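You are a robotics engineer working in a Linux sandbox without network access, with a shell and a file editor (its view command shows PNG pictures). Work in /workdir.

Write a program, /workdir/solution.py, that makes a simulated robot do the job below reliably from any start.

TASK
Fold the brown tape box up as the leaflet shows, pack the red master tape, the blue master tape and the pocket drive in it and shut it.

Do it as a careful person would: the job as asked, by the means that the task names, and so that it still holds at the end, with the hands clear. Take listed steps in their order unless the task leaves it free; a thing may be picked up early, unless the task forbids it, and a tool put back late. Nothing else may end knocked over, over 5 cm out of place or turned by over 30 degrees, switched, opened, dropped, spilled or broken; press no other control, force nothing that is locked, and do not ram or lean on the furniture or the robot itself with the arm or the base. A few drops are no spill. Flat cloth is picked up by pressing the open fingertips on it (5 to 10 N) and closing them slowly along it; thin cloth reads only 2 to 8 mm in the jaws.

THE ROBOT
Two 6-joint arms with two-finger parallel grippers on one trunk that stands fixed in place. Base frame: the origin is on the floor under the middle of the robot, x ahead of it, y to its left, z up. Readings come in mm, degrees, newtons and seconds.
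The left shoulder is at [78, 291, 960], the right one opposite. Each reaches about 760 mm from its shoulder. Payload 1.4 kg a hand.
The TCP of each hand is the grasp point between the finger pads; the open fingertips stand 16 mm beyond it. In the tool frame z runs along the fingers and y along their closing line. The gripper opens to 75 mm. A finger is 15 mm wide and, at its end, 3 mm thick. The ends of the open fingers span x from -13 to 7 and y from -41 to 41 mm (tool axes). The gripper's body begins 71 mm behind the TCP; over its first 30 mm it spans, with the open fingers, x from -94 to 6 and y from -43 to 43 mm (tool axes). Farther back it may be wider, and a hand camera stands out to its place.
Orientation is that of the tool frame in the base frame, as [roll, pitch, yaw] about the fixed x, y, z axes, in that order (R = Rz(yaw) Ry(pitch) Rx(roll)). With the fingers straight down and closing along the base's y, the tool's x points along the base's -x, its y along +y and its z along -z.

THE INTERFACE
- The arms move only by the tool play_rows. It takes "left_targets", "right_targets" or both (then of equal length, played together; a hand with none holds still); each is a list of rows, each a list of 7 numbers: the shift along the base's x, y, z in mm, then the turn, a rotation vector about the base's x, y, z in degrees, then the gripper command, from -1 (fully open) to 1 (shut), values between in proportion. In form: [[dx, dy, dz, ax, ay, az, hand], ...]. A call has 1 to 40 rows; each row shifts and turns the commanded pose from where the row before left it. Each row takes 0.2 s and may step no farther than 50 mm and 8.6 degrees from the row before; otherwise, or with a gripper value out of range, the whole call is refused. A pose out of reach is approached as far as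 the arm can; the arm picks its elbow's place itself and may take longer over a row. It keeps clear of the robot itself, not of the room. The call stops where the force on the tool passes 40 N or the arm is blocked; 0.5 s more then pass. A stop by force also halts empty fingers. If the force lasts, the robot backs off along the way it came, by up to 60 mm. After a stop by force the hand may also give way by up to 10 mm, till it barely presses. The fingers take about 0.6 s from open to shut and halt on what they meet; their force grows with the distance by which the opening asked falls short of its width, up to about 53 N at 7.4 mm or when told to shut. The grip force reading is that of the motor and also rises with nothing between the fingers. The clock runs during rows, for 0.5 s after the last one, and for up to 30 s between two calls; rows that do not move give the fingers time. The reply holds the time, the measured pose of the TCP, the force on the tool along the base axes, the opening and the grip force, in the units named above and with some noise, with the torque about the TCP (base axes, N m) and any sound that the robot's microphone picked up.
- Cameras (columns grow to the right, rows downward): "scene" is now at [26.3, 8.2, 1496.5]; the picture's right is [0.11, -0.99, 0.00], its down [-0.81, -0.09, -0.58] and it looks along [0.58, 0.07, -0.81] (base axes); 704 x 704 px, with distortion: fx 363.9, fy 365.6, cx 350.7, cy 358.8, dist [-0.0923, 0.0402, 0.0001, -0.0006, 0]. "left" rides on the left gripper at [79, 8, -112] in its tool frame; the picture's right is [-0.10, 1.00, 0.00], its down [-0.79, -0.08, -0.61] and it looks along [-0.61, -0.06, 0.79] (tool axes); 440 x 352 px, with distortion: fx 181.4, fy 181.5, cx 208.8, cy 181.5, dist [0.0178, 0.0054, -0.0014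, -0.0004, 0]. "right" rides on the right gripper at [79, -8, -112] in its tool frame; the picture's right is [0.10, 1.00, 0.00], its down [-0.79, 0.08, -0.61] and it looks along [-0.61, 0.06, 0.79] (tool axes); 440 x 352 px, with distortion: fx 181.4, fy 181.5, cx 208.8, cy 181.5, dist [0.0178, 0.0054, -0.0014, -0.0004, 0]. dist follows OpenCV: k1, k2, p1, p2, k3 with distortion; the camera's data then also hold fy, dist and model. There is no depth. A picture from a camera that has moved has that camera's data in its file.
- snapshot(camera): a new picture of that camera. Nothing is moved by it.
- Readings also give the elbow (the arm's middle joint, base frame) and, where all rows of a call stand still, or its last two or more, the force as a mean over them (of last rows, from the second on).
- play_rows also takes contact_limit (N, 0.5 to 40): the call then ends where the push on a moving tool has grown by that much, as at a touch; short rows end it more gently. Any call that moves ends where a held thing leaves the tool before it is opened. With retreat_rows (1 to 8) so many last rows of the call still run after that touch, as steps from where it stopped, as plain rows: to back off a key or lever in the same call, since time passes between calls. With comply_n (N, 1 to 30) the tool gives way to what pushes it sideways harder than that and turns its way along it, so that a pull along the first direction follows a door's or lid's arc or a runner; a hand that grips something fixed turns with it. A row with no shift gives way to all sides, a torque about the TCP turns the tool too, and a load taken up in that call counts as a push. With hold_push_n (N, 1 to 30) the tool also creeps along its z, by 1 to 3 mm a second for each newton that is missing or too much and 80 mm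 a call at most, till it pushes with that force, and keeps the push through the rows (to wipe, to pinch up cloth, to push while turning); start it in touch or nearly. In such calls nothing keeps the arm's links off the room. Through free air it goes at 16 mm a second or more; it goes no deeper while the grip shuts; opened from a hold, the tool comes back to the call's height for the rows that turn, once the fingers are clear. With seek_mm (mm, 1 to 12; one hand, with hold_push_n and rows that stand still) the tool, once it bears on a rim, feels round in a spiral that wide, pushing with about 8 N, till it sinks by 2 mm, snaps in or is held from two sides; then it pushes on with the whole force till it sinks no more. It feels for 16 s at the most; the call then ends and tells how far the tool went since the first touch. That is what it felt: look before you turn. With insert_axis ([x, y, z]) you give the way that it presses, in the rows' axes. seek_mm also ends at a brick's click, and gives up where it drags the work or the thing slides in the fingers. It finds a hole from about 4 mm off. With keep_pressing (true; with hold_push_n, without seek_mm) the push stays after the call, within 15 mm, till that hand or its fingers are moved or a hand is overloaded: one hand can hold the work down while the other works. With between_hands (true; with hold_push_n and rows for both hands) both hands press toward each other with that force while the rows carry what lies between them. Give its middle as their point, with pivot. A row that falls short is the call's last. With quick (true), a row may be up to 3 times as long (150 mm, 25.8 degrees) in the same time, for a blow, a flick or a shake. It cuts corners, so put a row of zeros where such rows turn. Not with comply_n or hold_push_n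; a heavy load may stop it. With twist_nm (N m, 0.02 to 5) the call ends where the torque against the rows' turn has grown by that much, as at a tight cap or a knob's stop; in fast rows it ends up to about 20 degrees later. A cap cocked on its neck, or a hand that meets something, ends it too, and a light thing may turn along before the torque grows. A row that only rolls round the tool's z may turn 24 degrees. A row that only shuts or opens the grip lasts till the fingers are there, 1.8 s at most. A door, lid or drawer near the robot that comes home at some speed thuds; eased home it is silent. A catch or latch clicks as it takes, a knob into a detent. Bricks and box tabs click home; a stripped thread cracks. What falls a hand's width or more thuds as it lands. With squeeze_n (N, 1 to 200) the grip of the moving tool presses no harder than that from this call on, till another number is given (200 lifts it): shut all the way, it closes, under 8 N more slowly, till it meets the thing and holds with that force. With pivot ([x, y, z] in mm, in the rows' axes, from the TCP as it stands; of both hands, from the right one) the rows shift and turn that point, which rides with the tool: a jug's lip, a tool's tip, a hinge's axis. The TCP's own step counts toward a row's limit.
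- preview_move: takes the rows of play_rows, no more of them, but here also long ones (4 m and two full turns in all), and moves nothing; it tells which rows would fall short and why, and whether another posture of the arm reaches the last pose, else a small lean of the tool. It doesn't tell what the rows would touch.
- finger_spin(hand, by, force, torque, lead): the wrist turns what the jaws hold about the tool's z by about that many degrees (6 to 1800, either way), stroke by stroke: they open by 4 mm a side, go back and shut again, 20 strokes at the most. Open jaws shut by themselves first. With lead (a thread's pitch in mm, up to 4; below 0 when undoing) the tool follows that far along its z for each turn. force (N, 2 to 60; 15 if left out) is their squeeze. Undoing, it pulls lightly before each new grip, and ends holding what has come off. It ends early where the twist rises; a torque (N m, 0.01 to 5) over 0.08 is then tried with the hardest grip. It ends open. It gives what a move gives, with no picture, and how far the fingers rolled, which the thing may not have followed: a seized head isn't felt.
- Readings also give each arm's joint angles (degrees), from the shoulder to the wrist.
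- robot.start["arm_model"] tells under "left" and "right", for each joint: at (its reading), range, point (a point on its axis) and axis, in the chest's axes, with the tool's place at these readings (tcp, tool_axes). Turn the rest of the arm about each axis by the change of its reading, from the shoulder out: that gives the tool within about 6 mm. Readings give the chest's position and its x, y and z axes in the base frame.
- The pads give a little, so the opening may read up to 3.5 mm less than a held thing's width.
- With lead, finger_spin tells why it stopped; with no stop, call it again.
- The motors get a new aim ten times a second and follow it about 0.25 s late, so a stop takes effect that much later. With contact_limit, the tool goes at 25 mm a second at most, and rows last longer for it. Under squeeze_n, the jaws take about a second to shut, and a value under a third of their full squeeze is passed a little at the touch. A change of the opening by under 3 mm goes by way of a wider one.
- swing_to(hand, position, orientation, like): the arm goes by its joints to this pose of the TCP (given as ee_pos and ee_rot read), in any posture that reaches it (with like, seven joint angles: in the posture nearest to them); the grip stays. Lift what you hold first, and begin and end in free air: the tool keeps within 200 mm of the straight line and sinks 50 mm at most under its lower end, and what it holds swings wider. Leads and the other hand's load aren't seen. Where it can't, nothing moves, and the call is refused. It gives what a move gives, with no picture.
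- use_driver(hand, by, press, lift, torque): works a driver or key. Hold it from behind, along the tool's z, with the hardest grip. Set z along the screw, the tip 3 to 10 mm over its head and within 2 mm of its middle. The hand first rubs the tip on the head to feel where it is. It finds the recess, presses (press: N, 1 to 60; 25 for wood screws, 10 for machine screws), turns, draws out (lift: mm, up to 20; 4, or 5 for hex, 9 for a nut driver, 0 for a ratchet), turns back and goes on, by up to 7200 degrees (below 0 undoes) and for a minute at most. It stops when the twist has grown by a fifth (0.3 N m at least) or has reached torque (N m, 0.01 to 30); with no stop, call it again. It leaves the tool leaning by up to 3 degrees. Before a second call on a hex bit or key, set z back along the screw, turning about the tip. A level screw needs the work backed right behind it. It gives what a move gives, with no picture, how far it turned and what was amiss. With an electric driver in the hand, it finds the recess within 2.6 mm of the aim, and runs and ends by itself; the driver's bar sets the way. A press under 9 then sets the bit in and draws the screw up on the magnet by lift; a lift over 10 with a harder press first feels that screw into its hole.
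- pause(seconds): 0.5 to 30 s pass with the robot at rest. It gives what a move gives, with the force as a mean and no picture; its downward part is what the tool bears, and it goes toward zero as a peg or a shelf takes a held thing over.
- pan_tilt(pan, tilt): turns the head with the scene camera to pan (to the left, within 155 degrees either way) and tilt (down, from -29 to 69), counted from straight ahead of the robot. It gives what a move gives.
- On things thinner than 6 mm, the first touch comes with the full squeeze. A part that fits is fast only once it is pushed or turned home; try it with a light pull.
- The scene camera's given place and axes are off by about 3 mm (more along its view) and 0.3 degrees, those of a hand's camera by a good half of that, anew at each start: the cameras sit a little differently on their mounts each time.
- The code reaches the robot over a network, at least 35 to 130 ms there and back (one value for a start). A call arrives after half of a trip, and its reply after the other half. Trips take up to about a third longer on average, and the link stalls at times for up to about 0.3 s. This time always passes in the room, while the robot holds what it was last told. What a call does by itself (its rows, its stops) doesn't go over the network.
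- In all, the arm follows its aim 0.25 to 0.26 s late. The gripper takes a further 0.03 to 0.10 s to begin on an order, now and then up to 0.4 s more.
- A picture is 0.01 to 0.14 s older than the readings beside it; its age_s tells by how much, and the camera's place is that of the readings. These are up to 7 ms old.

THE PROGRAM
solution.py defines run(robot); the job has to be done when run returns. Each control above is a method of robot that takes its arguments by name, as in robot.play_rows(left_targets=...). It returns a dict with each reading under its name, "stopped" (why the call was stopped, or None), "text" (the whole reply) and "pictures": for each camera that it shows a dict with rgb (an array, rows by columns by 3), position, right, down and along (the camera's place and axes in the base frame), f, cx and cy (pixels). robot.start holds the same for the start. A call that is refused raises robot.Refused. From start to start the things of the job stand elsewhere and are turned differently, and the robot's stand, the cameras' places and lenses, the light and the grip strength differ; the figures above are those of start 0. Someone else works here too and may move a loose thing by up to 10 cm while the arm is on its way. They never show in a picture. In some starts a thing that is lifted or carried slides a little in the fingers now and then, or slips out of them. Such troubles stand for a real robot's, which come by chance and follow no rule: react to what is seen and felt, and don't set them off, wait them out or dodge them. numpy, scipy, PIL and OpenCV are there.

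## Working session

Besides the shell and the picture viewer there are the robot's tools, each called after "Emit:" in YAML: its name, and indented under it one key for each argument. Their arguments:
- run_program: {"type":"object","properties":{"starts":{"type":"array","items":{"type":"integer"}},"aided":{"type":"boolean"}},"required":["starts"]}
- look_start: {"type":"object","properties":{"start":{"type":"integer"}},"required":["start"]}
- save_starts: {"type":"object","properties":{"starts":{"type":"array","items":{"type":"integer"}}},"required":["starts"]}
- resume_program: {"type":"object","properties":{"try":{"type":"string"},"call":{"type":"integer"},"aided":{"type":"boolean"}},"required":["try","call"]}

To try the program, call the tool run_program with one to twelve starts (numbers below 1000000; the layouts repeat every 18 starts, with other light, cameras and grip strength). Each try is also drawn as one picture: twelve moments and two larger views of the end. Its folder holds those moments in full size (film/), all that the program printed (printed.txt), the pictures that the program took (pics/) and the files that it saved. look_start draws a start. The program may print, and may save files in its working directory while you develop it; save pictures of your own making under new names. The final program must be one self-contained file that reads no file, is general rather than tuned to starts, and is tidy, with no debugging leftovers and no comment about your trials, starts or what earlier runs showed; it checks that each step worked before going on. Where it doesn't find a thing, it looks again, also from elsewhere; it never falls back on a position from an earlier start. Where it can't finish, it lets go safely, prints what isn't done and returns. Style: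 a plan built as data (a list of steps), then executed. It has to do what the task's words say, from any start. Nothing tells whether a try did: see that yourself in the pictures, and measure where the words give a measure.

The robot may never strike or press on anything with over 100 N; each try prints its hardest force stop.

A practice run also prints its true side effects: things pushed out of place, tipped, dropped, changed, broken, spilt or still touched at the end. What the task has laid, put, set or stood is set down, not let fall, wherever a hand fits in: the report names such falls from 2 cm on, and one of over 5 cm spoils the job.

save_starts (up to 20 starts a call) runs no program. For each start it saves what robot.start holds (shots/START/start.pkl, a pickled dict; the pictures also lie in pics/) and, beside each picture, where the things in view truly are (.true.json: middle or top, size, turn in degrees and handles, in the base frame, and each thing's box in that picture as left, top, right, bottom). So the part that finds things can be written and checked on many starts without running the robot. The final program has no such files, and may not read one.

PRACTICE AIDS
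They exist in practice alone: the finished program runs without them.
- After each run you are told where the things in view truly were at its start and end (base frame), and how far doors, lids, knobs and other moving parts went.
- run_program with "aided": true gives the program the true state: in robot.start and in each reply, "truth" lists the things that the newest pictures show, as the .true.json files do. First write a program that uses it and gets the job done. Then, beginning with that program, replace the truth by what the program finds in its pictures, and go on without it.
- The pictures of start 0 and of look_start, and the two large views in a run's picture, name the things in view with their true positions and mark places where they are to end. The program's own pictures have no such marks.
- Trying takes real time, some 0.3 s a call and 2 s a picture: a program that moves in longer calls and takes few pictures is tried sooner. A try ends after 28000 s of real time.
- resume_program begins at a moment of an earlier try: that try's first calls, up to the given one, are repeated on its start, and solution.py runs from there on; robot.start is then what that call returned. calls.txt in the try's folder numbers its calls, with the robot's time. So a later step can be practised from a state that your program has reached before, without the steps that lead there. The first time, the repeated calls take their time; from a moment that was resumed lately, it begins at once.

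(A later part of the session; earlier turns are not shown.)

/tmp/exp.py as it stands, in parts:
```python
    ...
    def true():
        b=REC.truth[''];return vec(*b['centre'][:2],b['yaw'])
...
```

View /workdir/runs/049_start4/film.png

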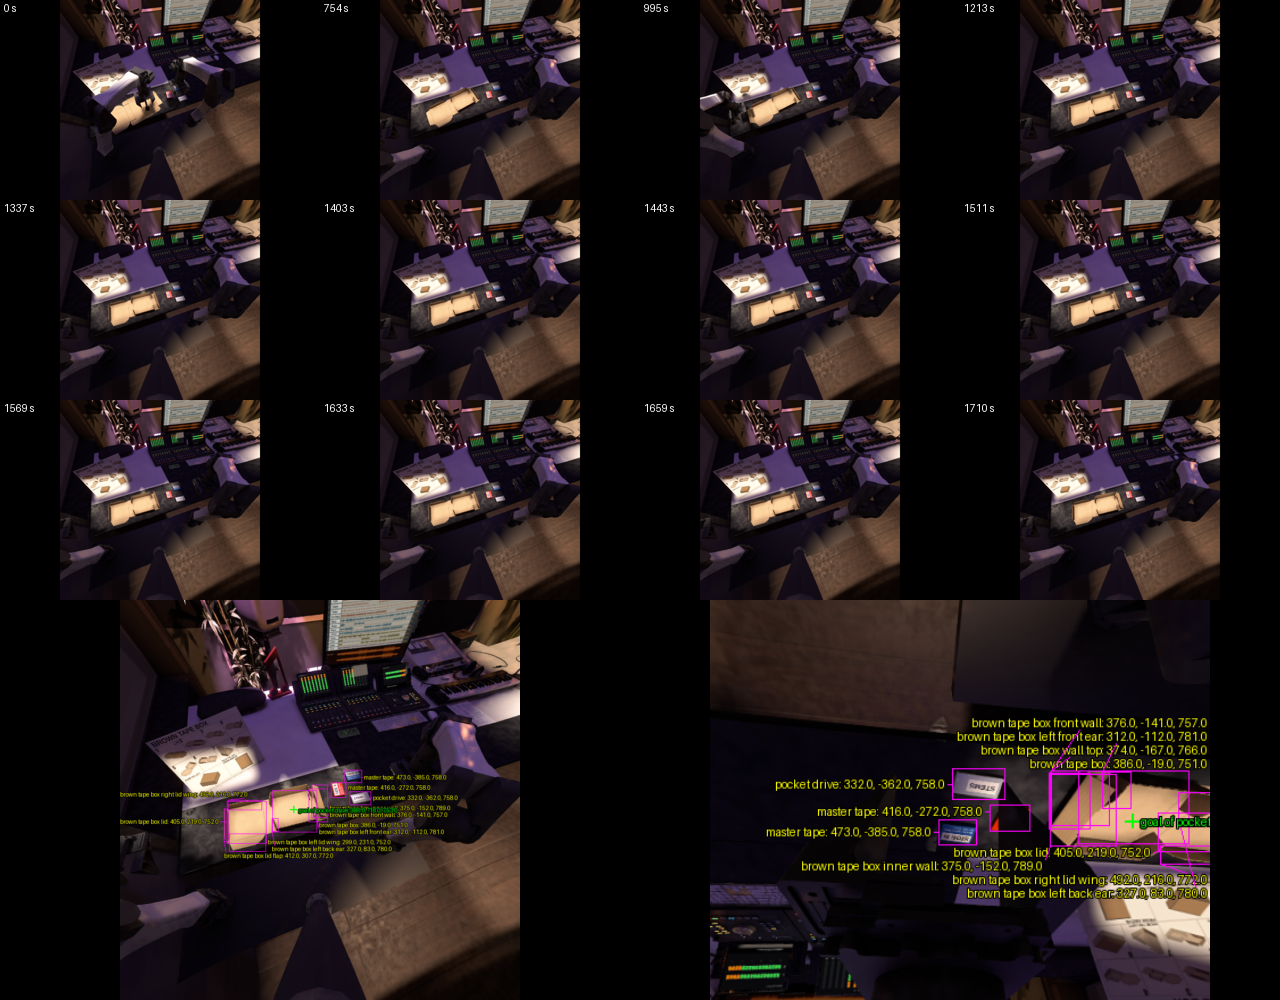

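```bash
cd /workdir; python3 - <<'E'
import pickle,glob
for f in sorted(glob.glob('runs/0[2-4]*/log.pkl')):
    try: L=pickle.load(open(f,'rb'))
    except Exception as e: print(f,e); continue
    h=[(i,l[2]['heard']) for i,l in enumerate(L) if l[2].get('heard')]
    if h: print(f,h[:6])
E
df -h /workdir | tail -1; ls pics | head -50
```

```text
runs/049_start17/log.pkl [(272, 'thud, thud, thud')]
/dev/vda        252G  1.9G   80G   3% /
a.png
b.png
c.png
m0.png
m1.png
```

```bash
cd /workdir; for s in 4 12 0 17; do echo "--- $s"; awk '/fold up the far side/,/roll and lock/' runs/049_start$s/log.txt | grep -v look | cut -c1-140 | head -34; done
```

```text
--- 4
#16 ===== fold up the far side t=25 
#24   lift from 0 tilt 53: w 69>11 box(399,42,0)13/0 fS=6
#33   lift from 8 tilt 53: w 69>13 box(385,42,0)12/0 fS=18
#43   lift from 18 tilt 53: w 64>45 box(376,41,0)11/0 fS=71
#53   lift from 37 tilt 53: w 60>12 box(377,41,0)11/0 fS=136 fFE=-4 fBE=-4
#61   over from 77 w 28/28 box(376,41,0)11/0 fS=142 fFE=-15 fBE=-15
#67 ===== fold up the near side t=126 fS=84 fFE=-0 fBE=0
#76   moved box(393,125,0)21/0 
#84   lift from 1 tilt 49: w 67>10 box(391,124,0)21/0 nS=12
#94   lift from 12 tilt 49: w 68>46 box(399,129,0)22/0 nS=61
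#104   lift from 30 tilt 47: w 63>37 box(405,133,0)23/0 nS=88
#114   lift from 49 tilt 47: w 58>16 box(404,133,0)24/0 nS=132
#122   over from 73 w 26/26 box(405,134,0)24/0 nS=141 nFE=-12 nBE=-12
#128 ===== fold in the ears t=239 box(406,134,1)24/0 nS=82 nFE=1 nBE=1
#137   moved box(396,125,0)6/0 
#147   ear -4 2.3 box(393,124,1)7/0 fS=88 fBE=139
#154   ear -4 1.6 box(393,124,2)7/1 nS=89 nBE=146 FW=-3 IW=2 fS=84 fBE=79
#161   ear 14 2.0 box(393,124,2)7/0 nS=83 nBE=83 FW=-0 fS=89 fFE=144
#168   ear -4 2.1 nS=90 nFE=145 fS=84 fFE=82
#170 ===== roll and lock the front wall t=356 box(393,124,1)7/0 nS=83 nFE=82
--- 12
#16 ===== fold up the far side t=25 
#27   stopped stopped in row 14 (left hand): the force on the to box(362,147,0)-14/0 fS=11
#36   lift from 6 tilt 53: w 68>47 box(352,149,0)-15/0 fS=60
#48   stopped stopped in row 3 (left hand): the force on the too box(349,150,0)-15/0 fS=32
#57   lift from 30 tilt 53: w 58>11 box(342,152,0)-16/0 fS=131
#65   over from 74 w 26/26 fFE=-6 fS=137 fBE=-6
#71 ===== fold up the near side t=124 fFE=-0 fS=80 fBE=-0
#80   moved box(385,127,1)22/0 
#88   lift from 0 tilt 45: w 65>13 box(381,124,0)21/0 nS=11
#98   lift from 12 tilt 45: w 64>46 box(387,127,0)22/0 nS=55
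#108   lift from 25 tilt 45: w 63>40 box(394,131,0)23/0 nS=79
#118   lift from 43 tilt 43: w 62>13 box(392,130,0)24/0 nS=129
#126   over from 70 w 25/24 box(394,132,0)24/0 nFE=-15 nS=142 nBE=-15
#132 ===== fold in the ears t=235 nFE=1 nS=83 nBE=1
#141   moved box(400,123,1)6/0 
#151   ear -4 2.3 box(400,124,2)6/1 FW=-4 IW=2 fS=88 fBE=146
#158   ear -4 2.2 box(400,124,1)6/0 FW=-1 IW=0 nS=90 fS=80 nBE=145 fBE=83
#165   ear 11 2.1 box(401,125,1)6/0 nS=83 fFE=145 fS=89 nBE=82
#172   ear -4 2.2 nFE=146 nS=90 fFE=82 fS=80
#174 ===== roll and lock the front wall t=352 nFE=83 nS=83
--- 0
#26 ===== fold up the far side t=52 
#35   moved box(395,157,0)-19/0 
#43   lift from 0 tilt 53: w 68>10 box(398,155,0)-18/0 
#52   lift from 0 tilt 53: w 66>12 box(401,154,0)-18/0 
#64   stopped stopped in row 19 (left hand): the arm was blocked box(403,153,0)-18/0 
#75   stopped stopped in row 19 (left hand): the arm was blocked box(406,152,0)-18/0 
#86   stopped stopped in row 19 (left hand): the arm was blocked box(408,151,0)-18/0 
#97   stopped stopped in row 19 (left hand): the arm was blocked box(411,150,0)-18/0 
#108   stopped stopped in row 19 (left hand): the arm was blocked box(413,149,0)-17/0 
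#119   stopped stopped in row 19 (left hand): the arm was blocked box(416,148,0)-17/0 fS=4
#133   moved box(378,142,0)-18/0 
#141   lift from 3 tilt 53: w 67>10 box(377,142,0)-18/0 fS=12
#150   lift from 10 tilt 53: w 68>10 box(359,149,0)-19/0 
#167   stopped stopped in row 11 (left hand): the force on the to box(356,150,0)-20/0 
#178   stopped stopped in row 26 (left hand): the arm was blocked box(339,158,0)-21/0 fS=30
#192   lift from 26 tilt 53: w 61>11 box(329,162,0)-22/0 fS=135
#200   over from 75 w 27/27 box(322,164,0)-22/0 fFE=-4 fS=137 fBE=-4
#206 ===== fold up the near side t=376 box(323,164,0)-22/0 fFE=-1 fS=80 fBE=-1
#215   moved box(394,136,1)21/0 
#224   lift from 1 tilt 41: w 66>11 box(396,135,1)22/0 nS=13
#234   lift from 14 tilt 39: w 67>47 box(404,140,0)22/0 nS=49
#246   stopped stopped in row 11 (left hand): the force on the to box(414,146,0)23/0 nS=24
#255   lift from 24 tilt 39: w 58>41 box(417,148,0)24/0 nS=71
#265   lift from 37 tilt 37: w 65>14 box(419,149,0)24/0 nS=122
#273   over from 69 w 25/24 nFE=-9 nS=139 nBE=-9
#279 ===== fold in the ears t=500 nFE=0 nS=81 nBE=0
#288   moved box(400,125,0)1/0 
#298   ear -4 2.2 box(401,127,3)1/1 FW=-6 WT=2 IW=3 fS=89 fBE=146
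#305   ear -4 2.3 box(400,127,2)1/1 nS=90 FW=-3 nBE=145 fS=80 fBE=83
#312   ear 8 2.1 box(401,127,2)0/0 nS=81 FW=-1 IW=1 nBE=82 fFE=146 fS=90
#319   ear -4 2.1 box(401,127,1)0/0 nFE=145 nS=90 WT=0 fFE=83 fS=81
#321 ===== roll and lock the front wall t=617 box(401,128,1)0/0 nFE=82 nS=81
--- 17
#16 ===== fold up the far side t=25 
#25   moved box(427,122,0)0/0 
#33   lift from 0 tilt 53: w 70>12 box(428,122,0)0/0 fS=12
#43   lift from 12 tilt 53: w 62>46 box(417,123,0)0/0 fS=67
#53   lift from 33 tilt 53: w 52>12 box(417,124,0)-1/0 fS=135
#61   over from 76 w 28/27 box(416,124,0)-1/0 fS=138 fBE=-7 fFE=-7
#67 ===== fold up the near side t=135 box(415,124,0)-1/0 fS=81 fBE=-0 fFE=-0
#76   moved box(454,133,1)21/0 
#85   lift from 1 tilt 37: w 69>11 box(455,133,0)21/0 nS=17
#95   lift from 12 tilt 37: w 68>46 box(467,139,0)23/0 nS=54
#105   lift from 26 tilt 35: w 64>41 box(476,145,0)24/0 nS=69
#115   lift from 36 tilt 33: w 54>15 nS=118
#126   stopped stopped in row 11 (left hand): the force on the to box(508,159,1)28/0 nS=66
#145   moved box(454,132,0)22/0 
#152   over from 69 w 24/24 box(463,132,0)23/0 nS=141 nBE=-14 nFE=-14
#158 ===== fold in the ears t=290 box(466,133,0)23/0 nS=82 nBE=1 nFE=0
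#167   moved box(410,129,1)0/0 
#177   ear -4 1.9 box(410,129,1)0/1 FW=-3 fS=89 fBE=145
#184   ear -4 2.2 box(408,129,2)1/1 nS=89 nBE=145 IW=2 fS=81 fBE=82
#191   ear 11 2.3 box(417,130,1)-2/0 nS=82 nBE=82 fS=90 fFE=139
#198   ear -4 2.3 box(416,130,4)-2/2 nS=89 nFE=147 BW=-2 FW=2 fS=82 fFE=79
#200 ===== roll and lock the front wall t=407 box(416,130,1)-2/0 nS=82 nFE=84 BW=-0 FW=0
```

```bash
cd /workdir; python3 - <<'E'
import pickle
L=pickle.load(open('runs/049_start4/log.pkl','rb'))
for i in range(196,204):
    n,k,o=L[i]
    T={t['name'][15:]:t for t in o.get('truth',[]) if 'box' in t['name']}
    print(i,n,o.get('right_grip_width'),o.get('right_grasp_force'),[(a,T[a].get('now'),T[a]['centre'],T[a].get('handles')) for a in ('front wall','wall top','inner wall') if a in T])
print(L[200][2]['text'])
print([k for k in L[200][2]])
E
tail -30 runs/049_start4/printed.txt
```

```text
196 play_rows 35.5 1.4 [('front wall', 88.2, [401.0, 31.0, 777.0], None), ('wall top', 95.5, [400.0, 34.0, 802.0], None), ('inner wall', 43.5, [397.0, 54.0, 784.0], [[395.0, 65.0, 771.0]])]
197 play_rows 27.7 1.5 [('front wall', 88.5, [401.0, 31.0, 777.0], None), ('wall top', 96.5, [400.0, 34.0, 802.0], None), ('inner wall', 52.7, [398.0, 51.0, 781.0], [[396.0, 60.0, 766.0]])]
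198 play_rows 21.1 6.3 [('front wall', 88.8, [401.0, 31.0, 777.0], None), ('wall top', 96.2, [400.0, 34.0, 802.0], None), ('inner wall', 63.5, [398.0, 47.0, 778.0], [[397.0, 53.0, 763.0]])]
199 play_rows 16.2 32.6 [('front wall', 89.9, [401.0, 32.0, 777.0], None), ('wall top', 79.0, [400.0, 35.0, 803.0], None), ('inner wall', 87.5, [399.0, 44.0, 779.0], [[398.0, 48.0, 763.0]])]
200 play_rows 8.6 49.5 [('front wall', 89.9, [401.0, 32.0, 777.0], None), ('wall top', 71.0, [400.0, 35.0, 804.0], None), ('inner wall', 109.1, [400.0, 38.0, 780.0], [[400.0, 38.0, 762.0]])]
201 play_rows 26.2 0.0 [('front wall', 89.8, [401.0, 32.0, 777.0], None), ('wall top', 69.7, [400.0, 35.0, 804.0], None), ('inner wall', 108.5, [400.0, 39.0, 780.0], [[399.0, 40.0, 763.0]])]
202 play_rows 26.2 0.0 [('front wall', 89.8, [401.0, 32.0, 777.0], None), ('wall top', 69.7, [400.0, 35.0, 804.0], None), ('inner wall', 108.5, [400.0, 39.0, 780.0], [[399.0, 40.0, 763.0]])]
203 play_rows 26.2 0.0 [('front wall', 89.8, [401.0, 32.0, 777.0], None), ('wall top', 69.7, [401.0, 35.0, 804.0], None), ('inner wall', 108.4, [400.0, 39.0, 780.0], [[400.0, 40.0, 763.0]])]
time: 399.5
left_ee_pos: [305.2, 166.3, 769.5]
left_ee_rot: [179.3, 19.3, 97.7]
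left_contact_force: [-1.5, -0.2, 24.6]
left_torque: [0.2, -0.76, -0.07]
left_grip_width: 56.5
left_grasp_force: 0.5
left_joint angles: [26.6, 17.5, 0.0, 138.2, 12.6, 74.6, -54.0]
left_elbow: [151.1, 254.6, 1208.6]
right_ee_pos: [377.4, 54.8, 791.7]
right_ee_rot: [174.5, 4.1, -167.9]
right_contact_force: [0.9, -2.0, 5.7]
right_torque: [-0.35, 0.61, 0.1]
right_grip_width: 8.6
right_grasp_force: 49.5
right_joint angles: [44.5, 57.6, 0.0, 61.9, 54.2, 87.6, 32.3]
right_elbow: [237.3, -131.1, 1100.9]
right joints allow a turn about the tool's z of: [70.0, -70.0]
chest position: [-0.2, -0.1, 960.1]
chest axes: [[1.0, 0.0, 0.0003], [0.0, 1.0, 0.0002], [-0.0003, -0.0002, 1.0]]
head pan, tilt: [-19.3, 62.5]
['stopped', 'text', 'time', 'left_ee_pos', 'left_ee_rot', 'left_contact_force', 'left_torque', 'left_grip_width', 'left_grasp_force', 'left_joint angles', 'left_elbow', 'right_ee_pos', 'right_ee_rot', 'right_contact_force', 'right_torque', 'right_grip_width', 'right_grasp_force', 'right_joint angles', 'right_elbow', "right joints allow a turn about the tool's z of", 'chest position', 'chest axes', 'head pan, tilt', 'truth', 'wall']
trouble: the box would not slide into place
trouble: the box would not slide into place
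trouble: the box is not where it was
trouble: a move was stopped: stopped in row 10 (right hand): the held thing left the tool; the commanded pose is now the measured one
trouble: the pocket drive could not be picked up
trouble: the red tape could not be picked up
trouble: the red tape could not be picked up
trouble: the blue tape could not be picked up
trouble: the blue tape could not be picked up
The box is folded, packed and shut.
```

```bash
cd /workdir; python3 - <<'E'
import pickle,numpy as np
exec(open('src/p1_core.py').read())
np.set_printoptions(suppress=True,precision=1,linewidth=200)
for s,rg in ((12,range(178,185)),(12,range(197,201)),(0,range(327,331)),(0,range(345,348)),(4,range(176,180))):
  L=pickle.load(open(f'runs/049_start{s}/log.pkl','rb'))
  print('--',s)
  for i in rg:
    n,k,o=L[i]
    T=[(t['name'][:6],t['centre'],t['yaw']) for t in o.get('truth',[]) if 'box' not in t['name']]
    if n=='play_rows':
        print(i,len(k.get('right_targets',[])),o['right_ee_pos'],o['right_contact_force'],o['right_torque'],o['right_joint angles'],str(o['stopped'])[:16],T)
E
```

```text
-- 12
178 0 [424.0, -112.1, 823.6] [-0.2, 0.2, 0.7] [-0.01, -0.02, 0.0] [7.6, 47.0, 0.0, 92.3, 36.9, 36.2, 8.2] None [('master', [302.0, -277.0, 758.0], 100.0), ('master', [303.0, -181.0, 758.0], 171.0), ('pocket', [416.0, -202.0, 758.0], 146.0)]
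181 8 [416.4, -111.3, 769.5] [-0.7, 0.0, 1.0] [-0.03, 0.03, 0.0] [7.9, 54.2, 0.0, 93.9, 29.4, 36.2, 8.2] None [('master', [302.0, -277.0, 758.0], 100.0), ('master', [303.0, -181.0, 758.0], 171.0), ('pocket', [416.0, -202.0, 758.0], 146.0)]
182 3 [415.6, -98.0, 768.2] [-1.0, 1.1, -0.2] [0.0, 0.02, 0.0] [9.7, 54.1, 0.0, 94.5, 26.3, 36.2, 10.9] stopped in row 3 [('master', [302.0, -277.0, 758.0], 100.0), ('master', [303.0, -181.0, 758.0], 171.0), ('pocket', [416.0, -202.0, 758.0], 146.0)]
183 0 [415.8, -98.1, 768.2] [-0.2, -0.2, 0.8] [-0.01, 0.0, 0.01] [9.7, 54.1, 0.0, 94.4, 26.3, 36.2, 10.9] None [('master', [302.0, -277.0, 758.0], 100.0), ('master', [303.0, -181.0, 758.0], 171.0), ('pocket', [416.0, -202.0, 758.0], 146.0)]
184 10 [423.3, -133.4, 825.8] [1.3, -0.3, -0.6] [0.03, -0.01, 0.02] [4.5, 47.5, 0.0, 91.5, 41.6, 34.8, 2.6] None [('master', [302.0, -277.0, 758.0], 100.0), ('master', [303.0, -181.0, 758.0], 171.0), ('pocket', [416.0, -202.0, 758.0], 146.0)]
-- 12
198 8 [412.5, -109.6, 767.7] [-0.7, 1.5, 0.5] [-0.02, 0.01, -0.03] [8.2, 54.0, 0.0, 94.9, 28.4, 36.1, 8.5] None [('master', [302.0, -277.0, 758.0], 100.0), ('master', [303.0, -181.0, 758.0], 171.0), ('pocket', [416.0, -202.0, 758.0], 146.0)]
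199 3 [412.2, -87.8, 772.1] [-1.8, 0.1, 0.8] [0.01, -0.02, 0.03] [10.9, 53.3, 0.0, 96.1, 23.3, 35.1, 13.2] stopped in row 3 [('master', [302.0, -277.0, 758.0], 100.0), ('master', [303.0, -181.0, 758.0], 171.0), ('pocket', [416.0, -202.0, 758.0], 146.0)]
200 0 [413.1, -89.6, 771.3] [-0.8, 0.1, -0.3] [0.0, -0.01, -0.03] [10.7, 53.3, 0.0, 96.1, 23.4, 35.4, 13.1] None [('master', [302.0, -277.0, 758.0], 100.0), ('master', [303.0, -181.0, 758.0], 171.0), ('pocket', [416.0, -202.0, 758.0], 146.0)]Traceback (most recent call last):
  File "<stdin>", line 5, in <module>
FileNotFoundError: [Errno 2] No such file or directory: 'runs/049_start0/log.pkl'
```

```bash
cd /workdir; head -12 runs/049_start0/log.txt | cut -c1-200; awk '/pack the pocket/,0' runs/049_start0/log.txt | cut -c1-190 | head -60; python3 - <<'E'
import json,glob
for s in range(18):
    T=json.load(open(glob.glob(f'/workdir/shots/{s}/**/*scene*.true.json',recursive=True)[0]))['things']
    print(s,[(t['name'][0],int(t['centre'][0]),int(t['centre'][1]),int(t['yaw'])) for t in T if 'box' not in t['name'] and 'centre' in t and t.get('size',[0,0,0])[2]==16])
E
```

```text
#0 ===== find the box and the things t=0 box(473,196,0)-17/0 
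#3 desk 302.5
#16 ===== put the things aside t=24 
#19 item r pocket drive 0.73 [518. -97.  21.] [-1.   0.3 -1. ]
#26 ===== fold up the far side t=52 
#35   moved box(395,157,0)-19/0 
#43   lift from 0 tilt 53: w 68>10 box(398,155,0)-18/0 
#52   lift from 0 tilt 53: w 66>12 box(401,154,0)-18/0 
#58 look l  far side 0 0.92 0.88 s0 n93 d[ 1.8 -3.2 -0.3] fS:14/0
#64   stopped stopped in row 19 (left hand): the arm was blocked box(403,153,0)-18/0 
#69 look l  far side 0 0.88 0.41 s0 n142 d[ 2.2 -3.  -0.1] fS:11/0
#75   stopped stopped in row 19 (left hand): the arm was blocked box(406,152,0)-18/0 
#818 ===== pack the pocket drive t=1476 
#821 look r    0.75 0.78 s1 n114 d[ 0.1 -3.4 -0.5] FW:1/19 WT:49/36
#827 look s  overview  0.73 0.85 s9 n340 d[12.8  9.6 -1.5] fW:58/47
#827   moved box(462,4,1)10/0 
#830 look l    0.59 0.93 s2 n85 d[-0.2  0.5  0. ] 
#836 look s  overview  0.77 0.82 s2 n341 d[12.8 -8.  -1. ] 
#836   moved box(401,14,1)0/0 nFE=73 WT=36 IW=53
#839 look s  overview  0.78 0.81 s3 n341 d[13.1 -6.8 -1. ] nW:99/89
#839 item s pocket drive 0.52 [ 466. -337.   32.] [  4.2 -11.8  11. ]
#842 item r pocket drive 0.66 [ 465. -335.   21.] [  3.3 -10.    0. ]
#844 grasp r want [  64 -349    6] is [  62 -349    3] F [0 1 0] w49 FW=16 
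#848 look r    0.69 0.91 s1 n87 d[ 0.8 -1.9 -0. ] WT:34/45 fS:92/80
#850 put r want [ 0 46  9] is [ 2 49  9] F [3 2 1] w49 box(400,16,0)0/0 FW=25 WT=45 IW=62 
#851 ===== pack the red tape t=1533 
#854 look s  overview  0.93 0.86 s11 n346 d[ 9.2 -6.2  0.6] 
#857 item r red tape 0.68 [ 385. -240.   80.] [  4.7 -10.7   0. ]
#859 grasp r want [ -27 -249    6] is [ -29 -248    6] F [0 1 1] w57  
#863 look r    0.71 0.82 s3 n74 d[ 8.5 -6.2  0.6] FW:15/25
#865 put r want [ 36 -32   9] is [ 34 -31   9] F [1 1 4] w57  
#866 ===== pack the blue tape t=1558 
#869 look s  overview  0.93 0.91 s2 n352 d[11.1 -7.3  0.7] 
#872 item r blue tape 0.56 [735. -92. 118.] [ -0.2 -11.5  -2. ]
#879 look s  overview  0.89 0.91 s1 n364 d[  7.3 -12.6   0.4] 
#879 item s blue tape 0.64 [740. -92. 119.] [  4.7 -11.2  -1. ]
#882 item r blue tape 0.55 [735. -94. 120.] [  0.5 -12.6   0. ]
#889 look s  overview  0.89 0.90 s1 n358 d[  7.7 -12.9  -0.7] 
#889 item s blue tape 0.65 [740. -92. 120.] [  4.7 -11.2   0. ]
#892 item r blue tape 0.55 [735. -93. 117.] [ -0.3 -12.3  -3. ]
#899 look s  overview  0.88 0.89 s1 n357 d[  7.7 -12.9  -1. ] 
#902 item r blue tape 0.54 [735. -94. 117.] [  0.4 -11.5  -3. ]
#907  File "solution.py", line 1607, in run
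    try: real_run(REC)
         ~~~~~~~~^^^^^
  File "solution.py", line 1534, in run
    trouble = attempt(job, action, arguments)
  File "solution.py", line 1525, in attempt
    say('TROUBLE', str(error)[:150], REC.angles())  # DEV
                                     ~~~~~~~~~~^^
  File "solution.py", line 1569, in angles
    return (t if t!=old else '')+' '.join('%s=%.0f'%(SHORT[k],t['now']) for k,t in s.truth.items() if k in s.fresh and s.news(k,t))
                                 ~~~~~~~~^^^^^^^^^^^^^^^^^^^^^^^^^^^^^^^^^^^^^^^^^^^^^^^^^^^^^^^^^^^^^^^^^^^^^^^^^^^^^^^^^^^^^^^^^^
  File "solution.py", line 1569, in <genexpr>
    return (t if t!=old else '')+' '.join('%s=%.0f'%(SHORT[k],t['now']) for k,t in s.truth.items() if k in s.fresh and s.news(k,t))
                                                     ~~~~~^^^
KeyError: 'channel one fader'

0 [('m', 380, -229, -100), ('m', 735, -81, -60), ('p', 519, -97, 22)]
1 [('m', 309, -217, -99), ('m', 509, -84, -125), ('p', 659, -80, -162)]
2 [('m', 401, -340, -48), ('m', 438, -197, -91), ('p', 609, -185, 33)]
3 [('m', 390, -104, 150), ('m', 473, -275, 6), ('p', 512, -102, -81)]
4 [('m', 416, -272, -10), ('m', 473, -385, -96), ('p', 329, -387, -90)]
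5 [('m', 380, -98, 16), ('m', 622, -43, -172), ('p', 559, -134, -16)]
6 [('m', 557, -254, -25), ('m', 648, -42, 125), ('p', 460, -130, -90)]
7 [('m', 368, -218, 171), ('m', 503, -296, -176), ('p', 621, -168, -153)]
8 [('m', 255, -68, -76), ('m', 389, -7, 40), ('p', 542, -41, 97)]
9 [('m', 229, -148, -53), ('m', 291, -273, -155), ('p', 460, -122, -17)]
10 [('m', 407, -374, -90), ('m', 476, -271, -92), ('p', 603, -180, 155)]
11 [('m', 404, -179, 56), ('m', 376, -44, -145), ('p', 517, -44, 165)]
12 [('m', 302, -277, 100), ('m', 303, -181, 171), ('p', 416, -202, 146)]
13 [('m', 396, -310, 153), ('m', 507, -436, 161), ('p', 591, -269, -122)]
14 [('m', 359, -167, -66), ('m', 283, -289, 136), ('p', 508, -250, 91)]
15 [('m', 456, -270, -42), ('m', 650, -115, -119), ('p', 450, -161, 171)]
16 [('m', 351, -312, -113), ('m', 351, -173, 123), ('p', 569, -156, -60)]
17 [('m', 485, -302, -7), ('m', 592, -222, 120), ('p', 731, -131, 126)]
```

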